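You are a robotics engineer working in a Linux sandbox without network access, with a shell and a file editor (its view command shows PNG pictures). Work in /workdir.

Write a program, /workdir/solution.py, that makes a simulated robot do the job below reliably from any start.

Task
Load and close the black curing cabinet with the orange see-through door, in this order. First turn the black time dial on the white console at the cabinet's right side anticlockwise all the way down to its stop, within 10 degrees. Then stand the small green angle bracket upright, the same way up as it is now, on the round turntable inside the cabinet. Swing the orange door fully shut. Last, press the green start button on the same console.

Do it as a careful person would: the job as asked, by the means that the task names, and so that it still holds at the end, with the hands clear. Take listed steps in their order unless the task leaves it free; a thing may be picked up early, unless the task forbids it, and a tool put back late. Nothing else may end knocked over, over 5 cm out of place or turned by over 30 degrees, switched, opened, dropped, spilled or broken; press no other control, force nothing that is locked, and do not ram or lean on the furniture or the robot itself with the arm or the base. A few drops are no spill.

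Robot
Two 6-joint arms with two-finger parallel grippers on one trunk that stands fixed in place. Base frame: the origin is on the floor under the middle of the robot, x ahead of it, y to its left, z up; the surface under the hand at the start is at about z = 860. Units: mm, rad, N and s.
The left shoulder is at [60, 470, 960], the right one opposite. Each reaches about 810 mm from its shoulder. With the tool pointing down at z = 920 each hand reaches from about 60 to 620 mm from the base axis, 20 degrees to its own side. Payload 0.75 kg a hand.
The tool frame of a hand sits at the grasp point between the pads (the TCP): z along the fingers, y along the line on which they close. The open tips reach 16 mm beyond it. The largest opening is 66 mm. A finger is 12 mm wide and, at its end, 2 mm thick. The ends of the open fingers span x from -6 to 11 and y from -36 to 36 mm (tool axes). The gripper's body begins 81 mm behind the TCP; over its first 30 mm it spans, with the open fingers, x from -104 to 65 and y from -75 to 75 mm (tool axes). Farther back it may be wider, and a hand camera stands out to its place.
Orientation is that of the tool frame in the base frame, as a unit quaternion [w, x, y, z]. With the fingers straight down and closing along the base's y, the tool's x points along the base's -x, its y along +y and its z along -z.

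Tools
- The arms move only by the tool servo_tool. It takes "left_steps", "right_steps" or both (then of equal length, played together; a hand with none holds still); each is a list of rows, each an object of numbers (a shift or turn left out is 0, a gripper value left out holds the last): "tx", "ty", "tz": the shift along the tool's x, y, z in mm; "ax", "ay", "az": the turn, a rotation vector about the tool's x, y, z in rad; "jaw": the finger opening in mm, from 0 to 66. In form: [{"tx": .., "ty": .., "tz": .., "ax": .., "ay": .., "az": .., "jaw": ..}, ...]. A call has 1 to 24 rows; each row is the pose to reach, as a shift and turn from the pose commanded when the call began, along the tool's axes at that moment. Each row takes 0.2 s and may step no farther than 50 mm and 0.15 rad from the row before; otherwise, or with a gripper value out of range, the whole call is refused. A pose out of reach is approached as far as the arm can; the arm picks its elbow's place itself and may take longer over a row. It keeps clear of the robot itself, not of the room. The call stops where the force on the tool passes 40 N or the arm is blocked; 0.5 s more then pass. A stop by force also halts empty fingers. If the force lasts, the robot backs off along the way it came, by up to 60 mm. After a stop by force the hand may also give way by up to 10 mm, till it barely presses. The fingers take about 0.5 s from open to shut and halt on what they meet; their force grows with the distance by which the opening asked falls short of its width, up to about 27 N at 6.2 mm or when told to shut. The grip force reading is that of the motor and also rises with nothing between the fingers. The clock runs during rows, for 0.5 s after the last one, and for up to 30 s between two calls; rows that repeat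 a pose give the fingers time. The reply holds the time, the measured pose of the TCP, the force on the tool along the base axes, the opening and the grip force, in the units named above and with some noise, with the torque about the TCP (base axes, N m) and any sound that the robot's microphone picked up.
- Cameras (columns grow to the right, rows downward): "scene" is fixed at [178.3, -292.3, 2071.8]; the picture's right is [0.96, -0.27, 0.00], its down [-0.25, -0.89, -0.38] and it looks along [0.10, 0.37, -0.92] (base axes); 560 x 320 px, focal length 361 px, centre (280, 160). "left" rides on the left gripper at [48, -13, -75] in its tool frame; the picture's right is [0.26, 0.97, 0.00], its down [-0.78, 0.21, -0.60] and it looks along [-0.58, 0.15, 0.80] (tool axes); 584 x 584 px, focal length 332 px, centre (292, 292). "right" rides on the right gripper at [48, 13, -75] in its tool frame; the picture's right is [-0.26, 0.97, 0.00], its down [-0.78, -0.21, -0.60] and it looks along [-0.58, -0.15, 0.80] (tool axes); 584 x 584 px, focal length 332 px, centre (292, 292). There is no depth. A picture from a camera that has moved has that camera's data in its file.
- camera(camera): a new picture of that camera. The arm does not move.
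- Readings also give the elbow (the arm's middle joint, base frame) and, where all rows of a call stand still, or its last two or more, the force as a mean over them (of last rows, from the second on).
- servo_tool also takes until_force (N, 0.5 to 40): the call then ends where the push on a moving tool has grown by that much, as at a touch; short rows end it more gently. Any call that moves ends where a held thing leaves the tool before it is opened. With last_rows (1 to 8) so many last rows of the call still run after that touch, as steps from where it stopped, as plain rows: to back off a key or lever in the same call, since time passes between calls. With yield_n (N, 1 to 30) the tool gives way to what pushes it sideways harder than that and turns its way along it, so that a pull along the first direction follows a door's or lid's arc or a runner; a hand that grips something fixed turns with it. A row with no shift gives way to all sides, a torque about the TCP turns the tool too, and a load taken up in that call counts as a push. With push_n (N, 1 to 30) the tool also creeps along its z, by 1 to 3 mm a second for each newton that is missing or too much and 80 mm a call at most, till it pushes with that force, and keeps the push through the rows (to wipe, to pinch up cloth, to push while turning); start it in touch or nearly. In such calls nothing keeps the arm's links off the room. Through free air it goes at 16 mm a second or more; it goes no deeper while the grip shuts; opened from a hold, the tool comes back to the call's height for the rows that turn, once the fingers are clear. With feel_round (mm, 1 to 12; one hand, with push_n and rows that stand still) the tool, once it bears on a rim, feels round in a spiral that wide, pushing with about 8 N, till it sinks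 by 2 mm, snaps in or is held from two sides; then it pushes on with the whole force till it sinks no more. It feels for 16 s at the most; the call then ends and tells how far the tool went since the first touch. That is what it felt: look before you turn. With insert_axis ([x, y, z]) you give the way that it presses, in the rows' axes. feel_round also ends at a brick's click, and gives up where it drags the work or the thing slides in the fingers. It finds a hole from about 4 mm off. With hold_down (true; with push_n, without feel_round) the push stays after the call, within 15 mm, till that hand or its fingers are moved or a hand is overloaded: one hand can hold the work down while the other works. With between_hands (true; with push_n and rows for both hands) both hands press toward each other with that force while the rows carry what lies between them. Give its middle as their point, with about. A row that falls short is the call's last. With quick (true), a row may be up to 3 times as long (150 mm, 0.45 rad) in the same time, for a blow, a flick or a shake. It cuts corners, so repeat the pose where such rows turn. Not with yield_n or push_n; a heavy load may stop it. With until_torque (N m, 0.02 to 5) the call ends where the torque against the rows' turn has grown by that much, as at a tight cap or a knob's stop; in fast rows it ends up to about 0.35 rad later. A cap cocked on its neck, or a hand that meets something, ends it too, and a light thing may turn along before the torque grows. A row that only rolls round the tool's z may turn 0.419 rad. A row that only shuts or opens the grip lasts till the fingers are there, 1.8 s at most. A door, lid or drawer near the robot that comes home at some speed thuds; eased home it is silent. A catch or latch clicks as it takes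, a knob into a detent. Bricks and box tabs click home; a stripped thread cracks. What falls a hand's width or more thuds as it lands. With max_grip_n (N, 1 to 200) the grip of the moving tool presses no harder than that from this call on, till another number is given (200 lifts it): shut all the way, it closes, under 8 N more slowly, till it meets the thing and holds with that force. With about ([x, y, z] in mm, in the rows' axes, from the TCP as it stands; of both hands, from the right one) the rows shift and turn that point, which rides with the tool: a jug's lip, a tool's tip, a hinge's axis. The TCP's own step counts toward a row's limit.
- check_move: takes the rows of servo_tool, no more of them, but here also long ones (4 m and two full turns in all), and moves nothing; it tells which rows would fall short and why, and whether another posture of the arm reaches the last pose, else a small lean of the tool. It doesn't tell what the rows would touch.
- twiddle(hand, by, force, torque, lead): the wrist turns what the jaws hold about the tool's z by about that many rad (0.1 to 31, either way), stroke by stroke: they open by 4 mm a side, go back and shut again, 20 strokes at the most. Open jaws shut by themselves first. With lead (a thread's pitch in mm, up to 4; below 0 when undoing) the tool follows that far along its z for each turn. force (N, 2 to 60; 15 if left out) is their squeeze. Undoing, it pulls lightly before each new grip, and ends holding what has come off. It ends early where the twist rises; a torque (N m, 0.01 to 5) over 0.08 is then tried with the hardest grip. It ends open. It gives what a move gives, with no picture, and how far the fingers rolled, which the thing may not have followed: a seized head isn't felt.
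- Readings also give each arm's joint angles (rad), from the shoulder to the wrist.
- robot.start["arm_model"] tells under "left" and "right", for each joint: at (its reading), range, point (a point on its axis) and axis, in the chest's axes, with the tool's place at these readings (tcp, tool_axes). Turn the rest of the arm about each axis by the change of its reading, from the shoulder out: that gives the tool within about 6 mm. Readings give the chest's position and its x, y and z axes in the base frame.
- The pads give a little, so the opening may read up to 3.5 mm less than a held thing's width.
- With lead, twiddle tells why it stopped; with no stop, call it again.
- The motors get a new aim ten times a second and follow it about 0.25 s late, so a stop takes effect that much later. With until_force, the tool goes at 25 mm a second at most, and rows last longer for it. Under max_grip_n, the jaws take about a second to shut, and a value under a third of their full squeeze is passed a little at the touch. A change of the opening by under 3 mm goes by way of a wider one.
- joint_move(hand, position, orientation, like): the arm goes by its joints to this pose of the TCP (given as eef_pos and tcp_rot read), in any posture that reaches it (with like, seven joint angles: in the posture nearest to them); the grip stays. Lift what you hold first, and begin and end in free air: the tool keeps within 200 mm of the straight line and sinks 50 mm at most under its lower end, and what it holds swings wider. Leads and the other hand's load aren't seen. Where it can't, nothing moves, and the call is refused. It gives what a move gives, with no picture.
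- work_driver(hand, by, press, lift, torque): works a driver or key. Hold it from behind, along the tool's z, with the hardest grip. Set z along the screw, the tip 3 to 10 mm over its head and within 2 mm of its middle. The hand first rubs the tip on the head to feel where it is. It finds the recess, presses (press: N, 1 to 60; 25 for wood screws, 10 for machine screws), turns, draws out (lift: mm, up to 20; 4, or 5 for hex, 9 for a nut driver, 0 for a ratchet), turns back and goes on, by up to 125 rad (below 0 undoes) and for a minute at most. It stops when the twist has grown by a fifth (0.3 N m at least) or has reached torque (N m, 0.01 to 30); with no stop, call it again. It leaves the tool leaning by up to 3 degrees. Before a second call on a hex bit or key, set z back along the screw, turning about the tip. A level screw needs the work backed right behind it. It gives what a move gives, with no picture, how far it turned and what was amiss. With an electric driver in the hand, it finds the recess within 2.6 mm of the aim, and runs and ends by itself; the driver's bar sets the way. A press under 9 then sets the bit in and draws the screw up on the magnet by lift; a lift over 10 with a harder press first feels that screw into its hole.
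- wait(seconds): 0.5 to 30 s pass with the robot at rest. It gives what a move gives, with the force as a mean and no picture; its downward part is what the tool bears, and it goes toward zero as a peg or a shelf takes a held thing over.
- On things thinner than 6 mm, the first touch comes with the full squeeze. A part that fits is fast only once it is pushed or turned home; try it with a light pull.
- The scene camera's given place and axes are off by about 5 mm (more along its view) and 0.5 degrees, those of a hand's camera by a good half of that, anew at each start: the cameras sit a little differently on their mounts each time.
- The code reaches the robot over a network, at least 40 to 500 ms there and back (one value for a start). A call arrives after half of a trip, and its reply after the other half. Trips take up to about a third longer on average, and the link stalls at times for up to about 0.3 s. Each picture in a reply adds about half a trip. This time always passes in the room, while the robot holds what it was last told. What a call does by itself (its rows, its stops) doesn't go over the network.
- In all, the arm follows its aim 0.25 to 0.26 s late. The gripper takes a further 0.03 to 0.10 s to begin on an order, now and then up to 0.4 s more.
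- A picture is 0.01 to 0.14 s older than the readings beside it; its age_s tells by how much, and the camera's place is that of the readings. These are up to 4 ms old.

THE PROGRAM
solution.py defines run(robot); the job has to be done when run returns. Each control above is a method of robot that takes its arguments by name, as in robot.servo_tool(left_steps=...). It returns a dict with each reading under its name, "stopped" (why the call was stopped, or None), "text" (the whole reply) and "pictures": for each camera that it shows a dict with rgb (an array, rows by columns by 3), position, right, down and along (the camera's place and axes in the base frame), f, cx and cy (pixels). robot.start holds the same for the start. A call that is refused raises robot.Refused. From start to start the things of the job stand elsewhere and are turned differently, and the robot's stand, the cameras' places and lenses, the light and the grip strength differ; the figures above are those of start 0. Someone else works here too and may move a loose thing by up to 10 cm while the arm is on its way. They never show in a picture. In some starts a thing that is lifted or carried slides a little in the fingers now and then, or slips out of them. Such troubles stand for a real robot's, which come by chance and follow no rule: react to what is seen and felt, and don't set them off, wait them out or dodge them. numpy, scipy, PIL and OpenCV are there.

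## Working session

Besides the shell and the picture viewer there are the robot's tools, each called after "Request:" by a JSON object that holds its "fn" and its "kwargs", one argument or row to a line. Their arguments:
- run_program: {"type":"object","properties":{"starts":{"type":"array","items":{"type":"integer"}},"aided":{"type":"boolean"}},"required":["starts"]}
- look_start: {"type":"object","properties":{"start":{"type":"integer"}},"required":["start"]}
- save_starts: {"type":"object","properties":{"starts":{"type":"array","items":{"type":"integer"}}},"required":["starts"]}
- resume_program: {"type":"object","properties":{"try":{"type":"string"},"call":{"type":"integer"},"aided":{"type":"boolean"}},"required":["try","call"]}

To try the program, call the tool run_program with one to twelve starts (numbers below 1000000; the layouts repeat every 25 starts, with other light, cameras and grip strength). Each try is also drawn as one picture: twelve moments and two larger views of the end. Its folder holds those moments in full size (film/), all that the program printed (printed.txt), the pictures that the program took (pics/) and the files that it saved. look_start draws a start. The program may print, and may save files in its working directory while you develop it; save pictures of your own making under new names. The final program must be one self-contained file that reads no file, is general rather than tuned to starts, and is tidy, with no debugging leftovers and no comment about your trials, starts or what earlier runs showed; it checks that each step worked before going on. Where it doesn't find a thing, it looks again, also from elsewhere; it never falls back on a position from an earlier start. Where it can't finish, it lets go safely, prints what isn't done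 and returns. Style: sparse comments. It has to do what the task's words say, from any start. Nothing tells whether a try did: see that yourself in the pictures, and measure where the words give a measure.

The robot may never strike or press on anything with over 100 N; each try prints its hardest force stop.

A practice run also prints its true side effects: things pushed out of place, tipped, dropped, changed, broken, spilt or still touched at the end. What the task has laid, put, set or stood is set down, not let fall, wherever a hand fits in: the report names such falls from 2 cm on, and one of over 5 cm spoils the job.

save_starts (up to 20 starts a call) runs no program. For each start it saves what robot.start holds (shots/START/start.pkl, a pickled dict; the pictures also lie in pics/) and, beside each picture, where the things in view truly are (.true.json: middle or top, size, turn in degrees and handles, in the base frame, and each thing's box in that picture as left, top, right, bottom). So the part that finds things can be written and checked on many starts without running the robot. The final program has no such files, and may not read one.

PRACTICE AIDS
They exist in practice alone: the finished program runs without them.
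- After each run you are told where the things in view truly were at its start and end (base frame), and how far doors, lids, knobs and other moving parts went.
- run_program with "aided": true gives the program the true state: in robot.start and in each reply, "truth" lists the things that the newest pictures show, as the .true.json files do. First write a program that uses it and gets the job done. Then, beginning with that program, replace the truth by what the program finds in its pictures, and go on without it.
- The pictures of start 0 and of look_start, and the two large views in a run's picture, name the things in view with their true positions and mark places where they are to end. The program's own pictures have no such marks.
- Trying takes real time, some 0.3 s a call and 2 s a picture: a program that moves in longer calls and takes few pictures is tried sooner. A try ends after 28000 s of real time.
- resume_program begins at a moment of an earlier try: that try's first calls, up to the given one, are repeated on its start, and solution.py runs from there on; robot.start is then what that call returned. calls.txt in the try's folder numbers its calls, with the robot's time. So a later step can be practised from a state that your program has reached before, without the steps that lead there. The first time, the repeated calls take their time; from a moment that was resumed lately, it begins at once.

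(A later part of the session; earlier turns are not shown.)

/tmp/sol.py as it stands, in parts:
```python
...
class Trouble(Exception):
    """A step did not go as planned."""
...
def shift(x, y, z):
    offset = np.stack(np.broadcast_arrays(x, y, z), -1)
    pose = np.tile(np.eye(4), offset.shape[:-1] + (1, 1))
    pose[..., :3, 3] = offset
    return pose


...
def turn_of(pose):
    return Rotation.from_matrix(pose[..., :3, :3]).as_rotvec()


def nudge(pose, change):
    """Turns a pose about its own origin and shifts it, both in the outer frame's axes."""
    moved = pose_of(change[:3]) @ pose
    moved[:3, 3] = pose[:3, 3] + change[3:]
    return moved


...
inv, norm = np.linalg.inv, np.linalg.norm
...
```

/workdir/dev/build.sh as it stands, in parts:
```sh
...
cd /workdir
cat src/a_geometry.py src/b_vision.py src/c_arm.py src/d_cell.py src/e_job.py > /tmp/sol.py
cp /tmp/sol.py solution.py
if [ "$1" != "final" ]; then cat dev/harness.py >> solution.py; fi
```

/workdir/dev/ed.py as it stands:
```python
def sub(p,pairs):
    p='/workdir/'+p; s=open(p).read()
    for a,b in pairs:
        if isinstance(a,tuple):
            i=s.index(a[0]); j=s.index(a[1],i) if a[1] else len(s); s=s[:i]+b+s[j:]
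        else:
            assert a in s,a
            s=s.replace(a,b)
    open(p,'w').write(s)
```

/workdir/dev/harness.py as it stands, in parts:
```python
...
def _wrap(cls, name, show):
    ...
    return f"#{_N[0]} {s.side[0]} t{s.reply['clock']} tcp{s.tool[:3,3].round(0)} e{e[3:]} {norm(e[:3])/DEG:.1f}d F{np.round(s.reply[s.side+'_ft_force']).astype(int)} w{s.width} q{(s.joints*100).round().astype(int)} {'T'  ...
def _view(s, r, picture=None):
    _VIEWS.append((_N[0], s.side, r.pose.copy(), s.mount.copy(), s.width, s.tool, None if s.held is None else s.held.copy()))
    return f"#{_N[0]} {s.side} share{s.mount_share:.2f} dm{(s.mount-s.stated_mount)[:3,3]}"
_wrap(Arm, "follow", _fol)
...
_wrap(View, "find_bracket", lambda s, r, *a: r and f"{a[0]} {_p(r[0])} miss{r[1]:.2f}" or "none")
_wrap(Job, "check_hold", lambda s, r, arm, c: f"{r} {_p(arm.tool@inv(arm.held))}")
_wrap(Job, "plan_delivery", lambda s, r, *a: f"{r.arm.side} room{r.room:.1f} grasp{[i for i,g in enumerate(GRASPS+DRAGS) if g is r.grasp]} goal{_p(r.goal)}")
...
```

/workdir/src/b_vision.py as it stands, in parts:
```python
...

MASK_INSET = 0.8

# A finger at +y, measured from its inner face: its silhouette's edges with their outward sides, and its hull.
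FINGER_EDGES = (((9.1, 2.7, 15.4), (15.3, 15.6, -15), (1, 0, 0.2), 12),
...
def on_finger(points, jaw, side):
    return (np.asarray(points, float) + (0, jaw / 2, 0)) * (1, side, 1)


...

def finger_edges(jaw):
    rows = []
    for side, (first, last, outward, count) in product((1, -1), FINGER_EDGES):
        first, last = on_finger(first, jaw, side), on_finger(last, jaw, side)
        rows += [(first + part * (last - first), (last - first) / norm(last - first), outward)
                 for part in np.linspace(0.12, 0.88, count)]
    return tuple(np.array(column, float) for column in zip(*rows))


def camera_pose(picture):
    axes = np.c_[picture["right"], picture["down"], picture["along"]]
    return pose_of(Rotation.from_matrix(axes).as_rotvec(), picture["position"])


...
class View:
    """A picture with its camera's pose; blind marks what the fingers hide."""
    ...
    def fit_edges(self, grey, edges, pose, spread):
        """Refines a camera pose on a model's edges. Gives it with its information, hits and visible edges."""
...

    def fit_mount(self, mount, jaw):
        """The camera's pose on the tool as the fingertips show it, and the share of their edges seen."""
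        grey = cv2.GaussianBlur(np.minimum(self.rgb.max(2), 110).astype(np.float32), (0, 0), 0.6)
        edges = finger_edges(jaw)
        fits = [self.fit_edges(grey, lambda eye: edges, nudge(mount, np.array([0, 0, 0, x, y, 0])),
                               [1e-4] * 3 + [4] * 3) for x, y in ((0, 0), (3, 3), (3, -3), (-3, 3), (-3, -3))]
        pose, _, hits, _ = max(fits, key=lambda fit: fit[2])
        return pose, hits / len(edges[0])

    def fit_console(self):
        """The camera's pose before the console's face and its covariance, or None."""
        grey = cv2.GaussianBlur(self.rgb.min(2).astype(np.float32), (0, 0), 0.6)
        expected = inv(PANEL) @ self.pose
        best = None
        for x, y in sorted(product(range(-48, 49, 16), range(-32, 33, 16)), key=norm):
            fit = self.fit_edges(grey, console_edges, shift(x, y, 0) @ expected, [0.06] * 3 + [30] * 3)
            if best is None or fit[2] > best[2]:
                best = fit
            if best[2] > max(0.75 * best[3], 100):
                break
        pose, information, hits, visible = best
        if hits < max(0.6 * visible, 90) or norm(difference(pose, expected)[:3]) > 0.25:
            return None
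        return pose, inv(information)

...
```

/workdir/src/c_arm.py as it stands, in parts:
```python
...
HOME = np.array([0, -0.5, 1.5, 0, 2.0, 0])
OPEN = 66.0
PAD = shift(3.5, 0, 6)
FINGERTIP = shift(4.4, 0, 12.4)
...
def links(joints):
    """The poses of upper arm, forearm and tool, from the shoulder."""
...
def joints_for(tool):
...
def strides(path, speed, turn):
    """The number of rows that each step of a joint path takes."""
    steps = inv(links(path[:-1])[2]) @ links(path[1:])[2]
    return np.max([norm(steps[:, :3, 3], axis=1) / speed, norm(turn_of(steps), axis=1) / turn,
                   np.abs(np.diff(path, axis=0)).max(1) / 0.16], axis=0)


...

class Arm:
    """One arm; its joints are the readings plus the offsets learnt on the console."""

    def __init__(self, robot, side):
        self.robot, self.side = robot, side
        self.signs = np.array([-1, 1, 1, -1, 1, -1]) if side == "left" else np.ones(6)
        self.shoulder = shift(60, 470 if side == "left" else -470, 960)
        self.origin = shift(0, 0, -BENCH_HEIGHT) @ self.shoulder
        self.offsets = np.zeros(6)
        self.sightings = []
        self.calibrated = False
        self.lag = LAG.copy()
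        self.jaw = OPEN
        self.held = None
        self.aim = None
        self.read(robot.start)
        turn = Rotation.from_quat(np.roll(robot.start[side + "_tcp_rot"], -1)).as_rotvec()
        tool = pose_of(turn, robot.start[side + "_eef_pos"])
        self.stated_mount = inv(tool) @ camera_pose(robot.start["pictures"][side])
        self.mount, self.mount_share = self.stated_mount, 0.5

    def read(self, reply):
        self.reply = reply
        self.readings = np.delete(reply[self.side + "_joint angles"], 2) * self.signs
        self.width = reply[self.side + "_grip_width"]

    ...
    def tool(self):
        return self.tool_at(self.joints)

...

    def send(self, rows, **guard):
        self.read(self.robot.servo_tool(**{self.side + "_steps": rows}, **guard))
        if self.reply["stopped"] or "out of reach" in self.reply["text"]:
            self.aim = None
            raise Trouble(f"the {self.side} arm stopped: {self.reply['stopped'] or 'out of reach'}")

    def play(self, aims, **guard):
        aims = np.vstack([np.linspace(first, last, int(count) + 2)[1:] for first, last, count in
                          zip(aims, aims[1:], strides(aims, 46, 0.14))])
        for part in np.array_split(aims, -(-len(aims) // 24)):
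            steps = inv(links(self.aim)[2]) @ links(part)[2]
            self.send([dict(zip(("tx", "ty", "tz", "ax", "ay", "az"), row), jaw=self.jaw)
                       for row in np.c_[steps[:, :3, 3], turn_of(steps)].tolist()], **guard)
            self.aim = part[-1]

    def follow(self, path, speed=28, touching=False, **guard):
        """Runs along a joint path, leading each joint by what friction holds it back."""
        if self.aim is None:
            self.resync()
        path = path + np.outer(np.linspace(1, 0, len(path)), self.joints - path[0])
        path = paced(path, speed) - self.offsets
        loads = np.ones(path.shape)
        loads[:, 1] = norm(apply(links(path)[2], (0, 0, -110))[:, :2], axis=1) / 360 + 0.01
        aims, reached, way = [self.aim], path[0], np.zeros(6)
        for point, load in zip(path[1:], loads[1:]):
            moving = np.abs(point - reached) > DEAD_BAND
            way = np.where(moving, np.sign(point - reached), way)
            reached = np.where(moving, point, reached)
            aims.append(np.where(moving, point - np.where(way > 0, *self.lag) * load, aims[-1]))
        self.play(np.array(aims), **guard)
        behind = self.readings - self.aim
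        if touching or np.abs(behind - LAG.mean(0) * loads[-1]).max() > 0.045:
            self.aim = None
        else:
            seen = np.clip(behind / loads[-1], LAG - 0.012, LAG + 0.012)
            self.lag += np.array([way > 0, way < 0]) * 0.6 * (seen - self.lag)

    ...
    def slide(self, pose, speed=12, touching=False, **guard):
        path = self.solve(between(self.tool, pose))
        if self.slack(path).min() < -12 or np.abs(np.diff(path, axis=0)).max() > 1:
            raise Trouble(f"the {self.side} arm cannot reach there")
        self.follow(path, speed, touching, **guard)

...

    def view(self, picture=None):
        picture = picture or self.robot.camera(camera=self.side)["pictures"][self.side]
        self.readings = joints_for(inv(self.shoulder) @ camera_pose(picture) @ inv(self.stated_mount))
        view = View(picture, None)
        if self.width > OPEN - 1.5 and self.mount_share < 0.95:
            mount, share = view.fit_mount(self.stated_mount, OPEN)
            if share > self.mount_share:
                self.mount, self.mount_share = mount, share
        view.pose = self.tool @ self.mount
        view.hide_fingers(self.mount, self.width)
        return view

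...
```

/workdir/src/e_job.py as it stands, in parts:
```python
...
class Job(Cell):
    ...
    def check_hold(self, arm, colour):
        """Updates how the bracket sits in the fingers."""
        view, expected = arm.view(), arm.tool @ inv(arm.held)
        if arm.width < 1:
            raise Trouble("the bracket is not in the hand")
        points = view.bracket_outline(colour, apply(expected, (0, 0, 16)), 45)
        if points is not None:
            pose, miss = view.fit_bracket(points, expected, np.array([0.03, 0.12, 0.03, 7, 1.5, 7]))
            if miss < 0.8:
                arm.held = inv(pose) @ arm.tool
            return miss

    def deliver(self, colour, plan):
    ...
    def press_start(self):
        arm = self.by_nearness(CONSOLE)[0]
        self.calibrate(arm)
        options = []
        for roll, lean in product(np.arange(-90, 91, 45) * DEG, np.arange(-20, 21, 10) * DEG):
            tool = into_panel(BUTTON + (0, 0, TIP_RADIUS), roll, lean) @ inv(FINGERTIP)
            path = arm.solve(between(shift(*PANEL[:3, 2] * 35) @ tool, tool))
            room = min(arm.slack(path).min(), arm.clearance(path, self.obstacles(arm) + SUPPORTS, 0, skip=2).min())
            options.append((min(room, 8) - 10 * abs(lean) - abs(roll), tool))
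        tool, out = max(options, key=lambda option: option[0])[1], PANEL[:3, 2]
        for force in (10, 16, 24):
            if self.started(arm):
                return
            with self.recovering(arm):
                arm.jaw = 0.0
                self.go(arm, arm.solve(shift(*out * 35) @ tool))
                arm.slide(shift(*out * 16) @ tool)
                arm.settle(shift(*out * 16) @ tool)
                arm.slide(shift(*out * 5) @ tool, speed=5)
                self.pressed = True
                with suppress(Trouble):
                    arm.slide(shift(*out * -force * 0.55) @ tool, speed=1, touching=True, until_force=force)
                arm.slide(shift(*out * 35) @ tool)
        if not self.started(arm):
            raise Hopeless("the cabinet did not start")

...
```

View /tmp/a.png

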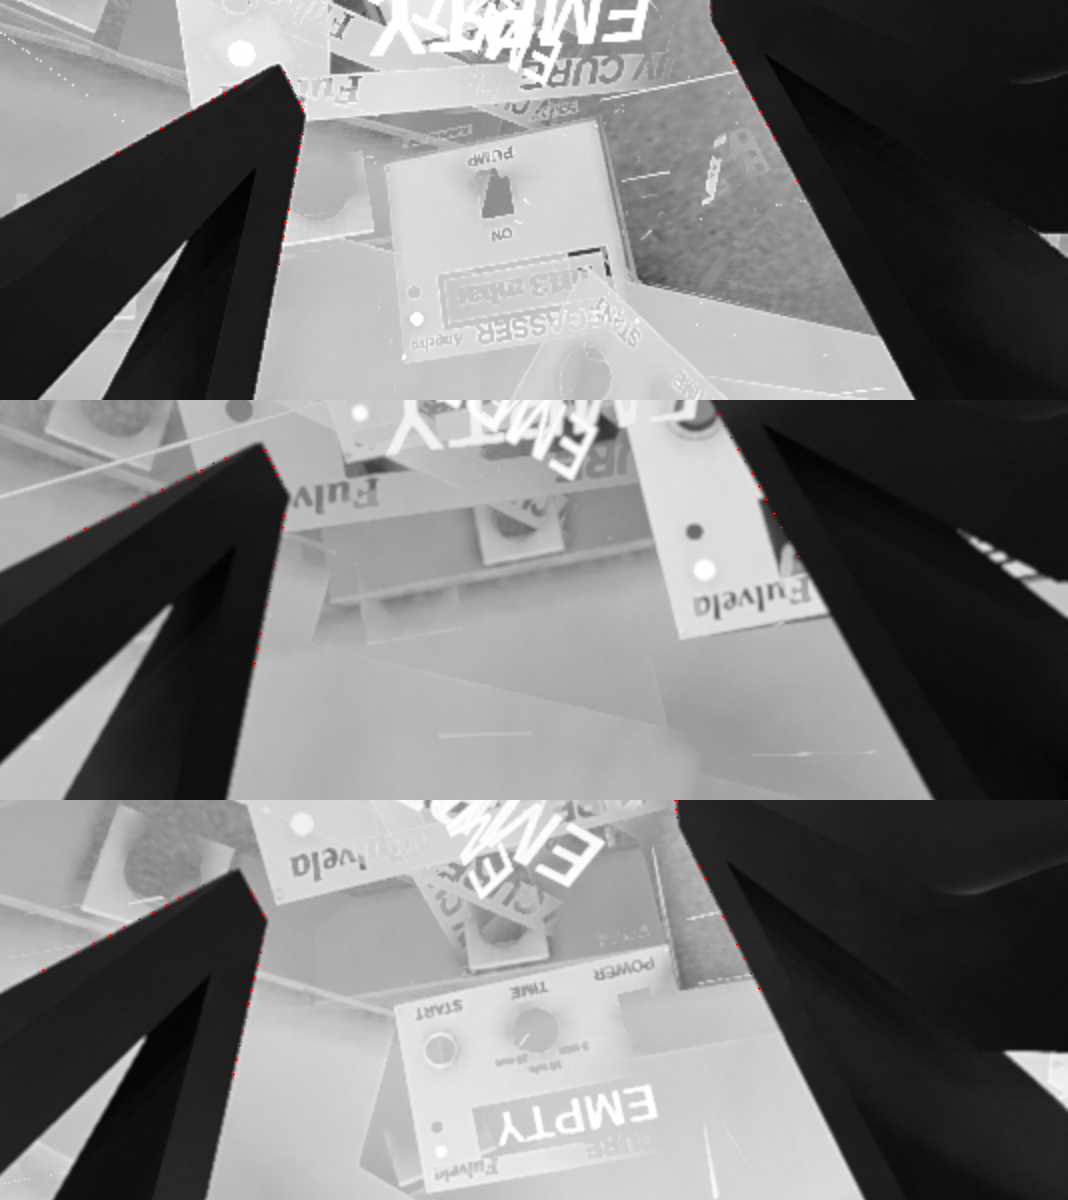

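```bash
cd /workdir && cat > /tmp/e.py <<'E'
import sys; sys.path.insert(0,'/workdir/dev')
from ed import sub
sub('src/b_vision.py',[(('    def fit_mount','    def fit_console'),'''    def fit_mount(self, brightest, mount):
        """The camera's pose on the tool as the open fingers' dark outline shows it, or None."""
        grey, edges = cv2.GaussianBlur(np.minimum(brightest, 170).astype(np.float32), (0, 0), 0.6), finger_edges()
        fits = [self.fit_edges(grey, lambda eye: edges, nudge(mount, np.array([0, 0, 0, x, y, 0])),
                               [1e-4] * 3 + [4] * 3) for x, y in ((0, 0), (3, 3), (3, -3), (-3, 3), (-3, -3))]
        pose, _, hits, visible = max(fits, key=lambda fit: fit[2])
        return pose if hits > visible / 2 else None

'''),
('def finger_edges(jaw):','def finger_edges():'),
('on_finger(first, jaw, side), on_finger(last, jaw, side)','on_finger(first, OPEN, side), on_finger(last, OPEN, side)'),
('MASK_INSET = 0.8\n','MASK_INSET = 0.8\nOPEN = 66.0\n')])
sub('src/c_arm.py',[('OPEN = 66.0\n',''),
('''        self.stated_mount = inv(tool) @ camera_pose(robot.start["pictures"][side])
        self.mount, self.mount_share = self.stated_mount, 0.5
''','''        picture = robot.start["pictures"][side]
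        self.mount = self.stated_mount = inv(tool) @ camera_pose(picture)
        self.brightest = picture["rgb"].max(2) * (self.width > OPEN - 1.5)
'''),
(('    def send(','    def play('),'''    def send(self, rows, **guard):
        """Plays rows of shifts and turns in the tool's axes; tells whether they were all within reach."""
        steps = [dict(zip(("tx", "ty", "tz", "ax", "ay", "az"), map(float, row)), jaw=self.jaw) for row in rows]
        self.read(self.robot.servo_tool(**{self.side + "_steps": steps}, **guard))
        if self.reply["stopped"] or "out of reach" in self.reply["text"]:
            self.aim = None
        if self.reply["stopped"]:
            raise Trouble(f"the {self.side} arm {self.reply['stopped']}")
        return self.aim is not None

'''),
])
E
sed -n '/def send/,/def follow/p' src/c_arm.py >/dev/null; grep -n "release\|\.send(" src/*.py
```

```text
src/c_arm.py:156:            self.send([dict(zip(("tx", "ty", "tz", "ax", "ay", "az"), row), jaw=self.jaw)
src/c_arm.py:202:        self.send([{"jaw": self.jaw}], **guard)
src/e_job.py:257:        self.release(arm, plan.grasp.jaw)
src/e_job.py:281:    def release(self, arm, jaw):
src/e_job.py:283:        arm.send([{"jaw": float(opening)} for opening in np.linspace(min(arm.width + 4, jaw), jaw, 4)])
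src/e_job.py:302:                self.release(arm, min(arm.width + 22, OPEN))
```

```bash
cd /workdir && cat > /tmp/e.py <<'E'
import sys; sys.path.insert(0,'/workdir/dev')
from ed import sub
sub('src/b_vision.py',[(('    def fit_mount','    def fit_console'),'''    def fit_mount(self, brightest, mount):
        """The camera's pose on the tool as the dark outline of the open fingers shows it."""
        grey, edges = cv2.GaussianBlur(np.minimum(brightest, 170).astype(np.float32), (0, 0), 0.6), finger_edges()
        fits = [self.fit_edges(grey, lambda eye: edges, nudge(mount, np.array([0, 0, 0, x, y, 0])),
                               [1e-4] * 3 + [4] * 3) for x, y in ((0, 0), (3, 3), (3, -3), (-3, 3), (-3, -3))]
        pose, _, hits, visible = max(fits, key=lambda fit: fit[2])
        return pose if hits > visible / 2 else mount

'''),
('def finger_edges(jaw):','def finger_edges():'),
('on_finger(first, jaw, side), on_finger(last, jaw, side)','on_finger(first, OPEN, side), on_finger(last, OPEN, side)'),
('MASK_INSET = 0.8\n','MASK_INSET = 0.8\nOPEN = 66.0\n')])
sub('src/c_arm.py',[('OPEN = 66.0\n',''),
('''        self.stated_mount = inv(tool) @ camera_pose(robot.start["pictures"][side])
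        self.mount, self.mount_share = self.stated_mount, 0.5
''','''        picture = robot.start["pictures"][side]
        self.mount = self.stated_mount = inv(tool) @ camera_pose(picture)
        self.brightest = picture["rgb"].max(2) * (self.width > OPEN - 1.5)
'''),
(('    def send(','    def follow('),'''    def send(self, rows, **guard):
        """Plays rows and tells whether they were within reach."""
        self.read(self.robot.servo_tool(**{self.side + "_steps": rows}, **guard))
        reached = "out of reach" not in self.reply["text"]
        if self.reply["stopped"] or not reached:
            self.aim = None
        if self.reply["stopped"]:
            raise Trouble(f"the {self.side} arm {self.reply['stopped']}")
        return reached

    def play(self, aims, **guard):
        aims = np.vstack([np.linspace(first, last, int(count) + 2)[1:] for first, last, count in
                          zip(aims, aims[1:], strides(aims, 46, 0.14))])
        for part in np.array_split(aims, -(-len(aims) // 24)):
            steps = inv(links(self.aim)[2]) @ links(part)[2]
            if not self.send(rows_for(np.c_[steps[:, :3, 3], turn_of(steps)], self.jaw), **guard):
                raise Trouble(f"the {self.side} arm fell short")
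            self.aim = part[-1]

    def withdraw(self, offset):
        """Shifts the hand off what it presses on."""
        self.aim = None
        self.send(rows_for(np.outer((0.1, 0.3, 0.6, 1), offset @ self.tool[:3, :3]), self.jaw))

'''),
('class Arm:','''def rows_for(steps, jaw):
    return [dict(zip(("tx", "ty", "tz", "ax", "ay", "az"), step), jaw=jaw) for step in steps.tolist()]


class Arm:'''),
(('    def view(self','        view.pose = self.tool @ self.mount'),'''    def view(self):
        picture = self.robot.camera(camera=self.side)["pictures"][self.side]
        self.readings = joints_for(inv(self.shoulder) @ camera_pose(picture) @ inv(self.stated_mount))
        view = View(picture, None)
        if self.width > OPEN - 1.5 and not self.calibrated:
            self.brightest = np.maximum(self.brightest, view.rgb.max(2))
            self.mount = view.fit_mount(self.brightest, self.stated_mount)
'''),
])
sub('src/e_job.py',[('''until_force=force)
                arm.slide(shift(*out * 35) @ tool)''','''until_force=force)
                arm.withdraw(out * 35)'''),
('''                arm.held = inv(pose) @ arm.tool
            return miss
''','''                arm.held = inv(pose) @ arm.tool
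''')])
sub('dev/harness.py',[('def _view(s, r, picture=None):','def _view(s, r):'),('share{s.mount_share:.2f}','share0'),
('_wrap(Job, "check_hold", lambda s, r, arm, c: f"{r} ','''_M = [None]
def _fb(s, r, *a): _M[0] = r[1]
_wrap(View, "fit_bracket", _fb)
_wrap(Arm, "withdraw", lambda s, r, o: f"#{_N[0]} tcp{s.tool[:3,3].round(0)}")
_wrap(Job, "check_hold", lambda s, r, arm, c: f"{_M[0]} ''')])
sub('dev/sum.py',[("cab[side]=re.search(r'cab\\[(.*?)\\] h(\\S+)',l).group(1).split()+[share]","cab[side]=' '.join(re.search(r'cab\\[(.*?)\\] h(\\S+)',l).group(1).split())")])
E
python /tmp/e.py && bash dev/build.sh && python -c "import sys; sys.path.insert(0,'/tmp'); import sol"
```

```text
(no output)
```

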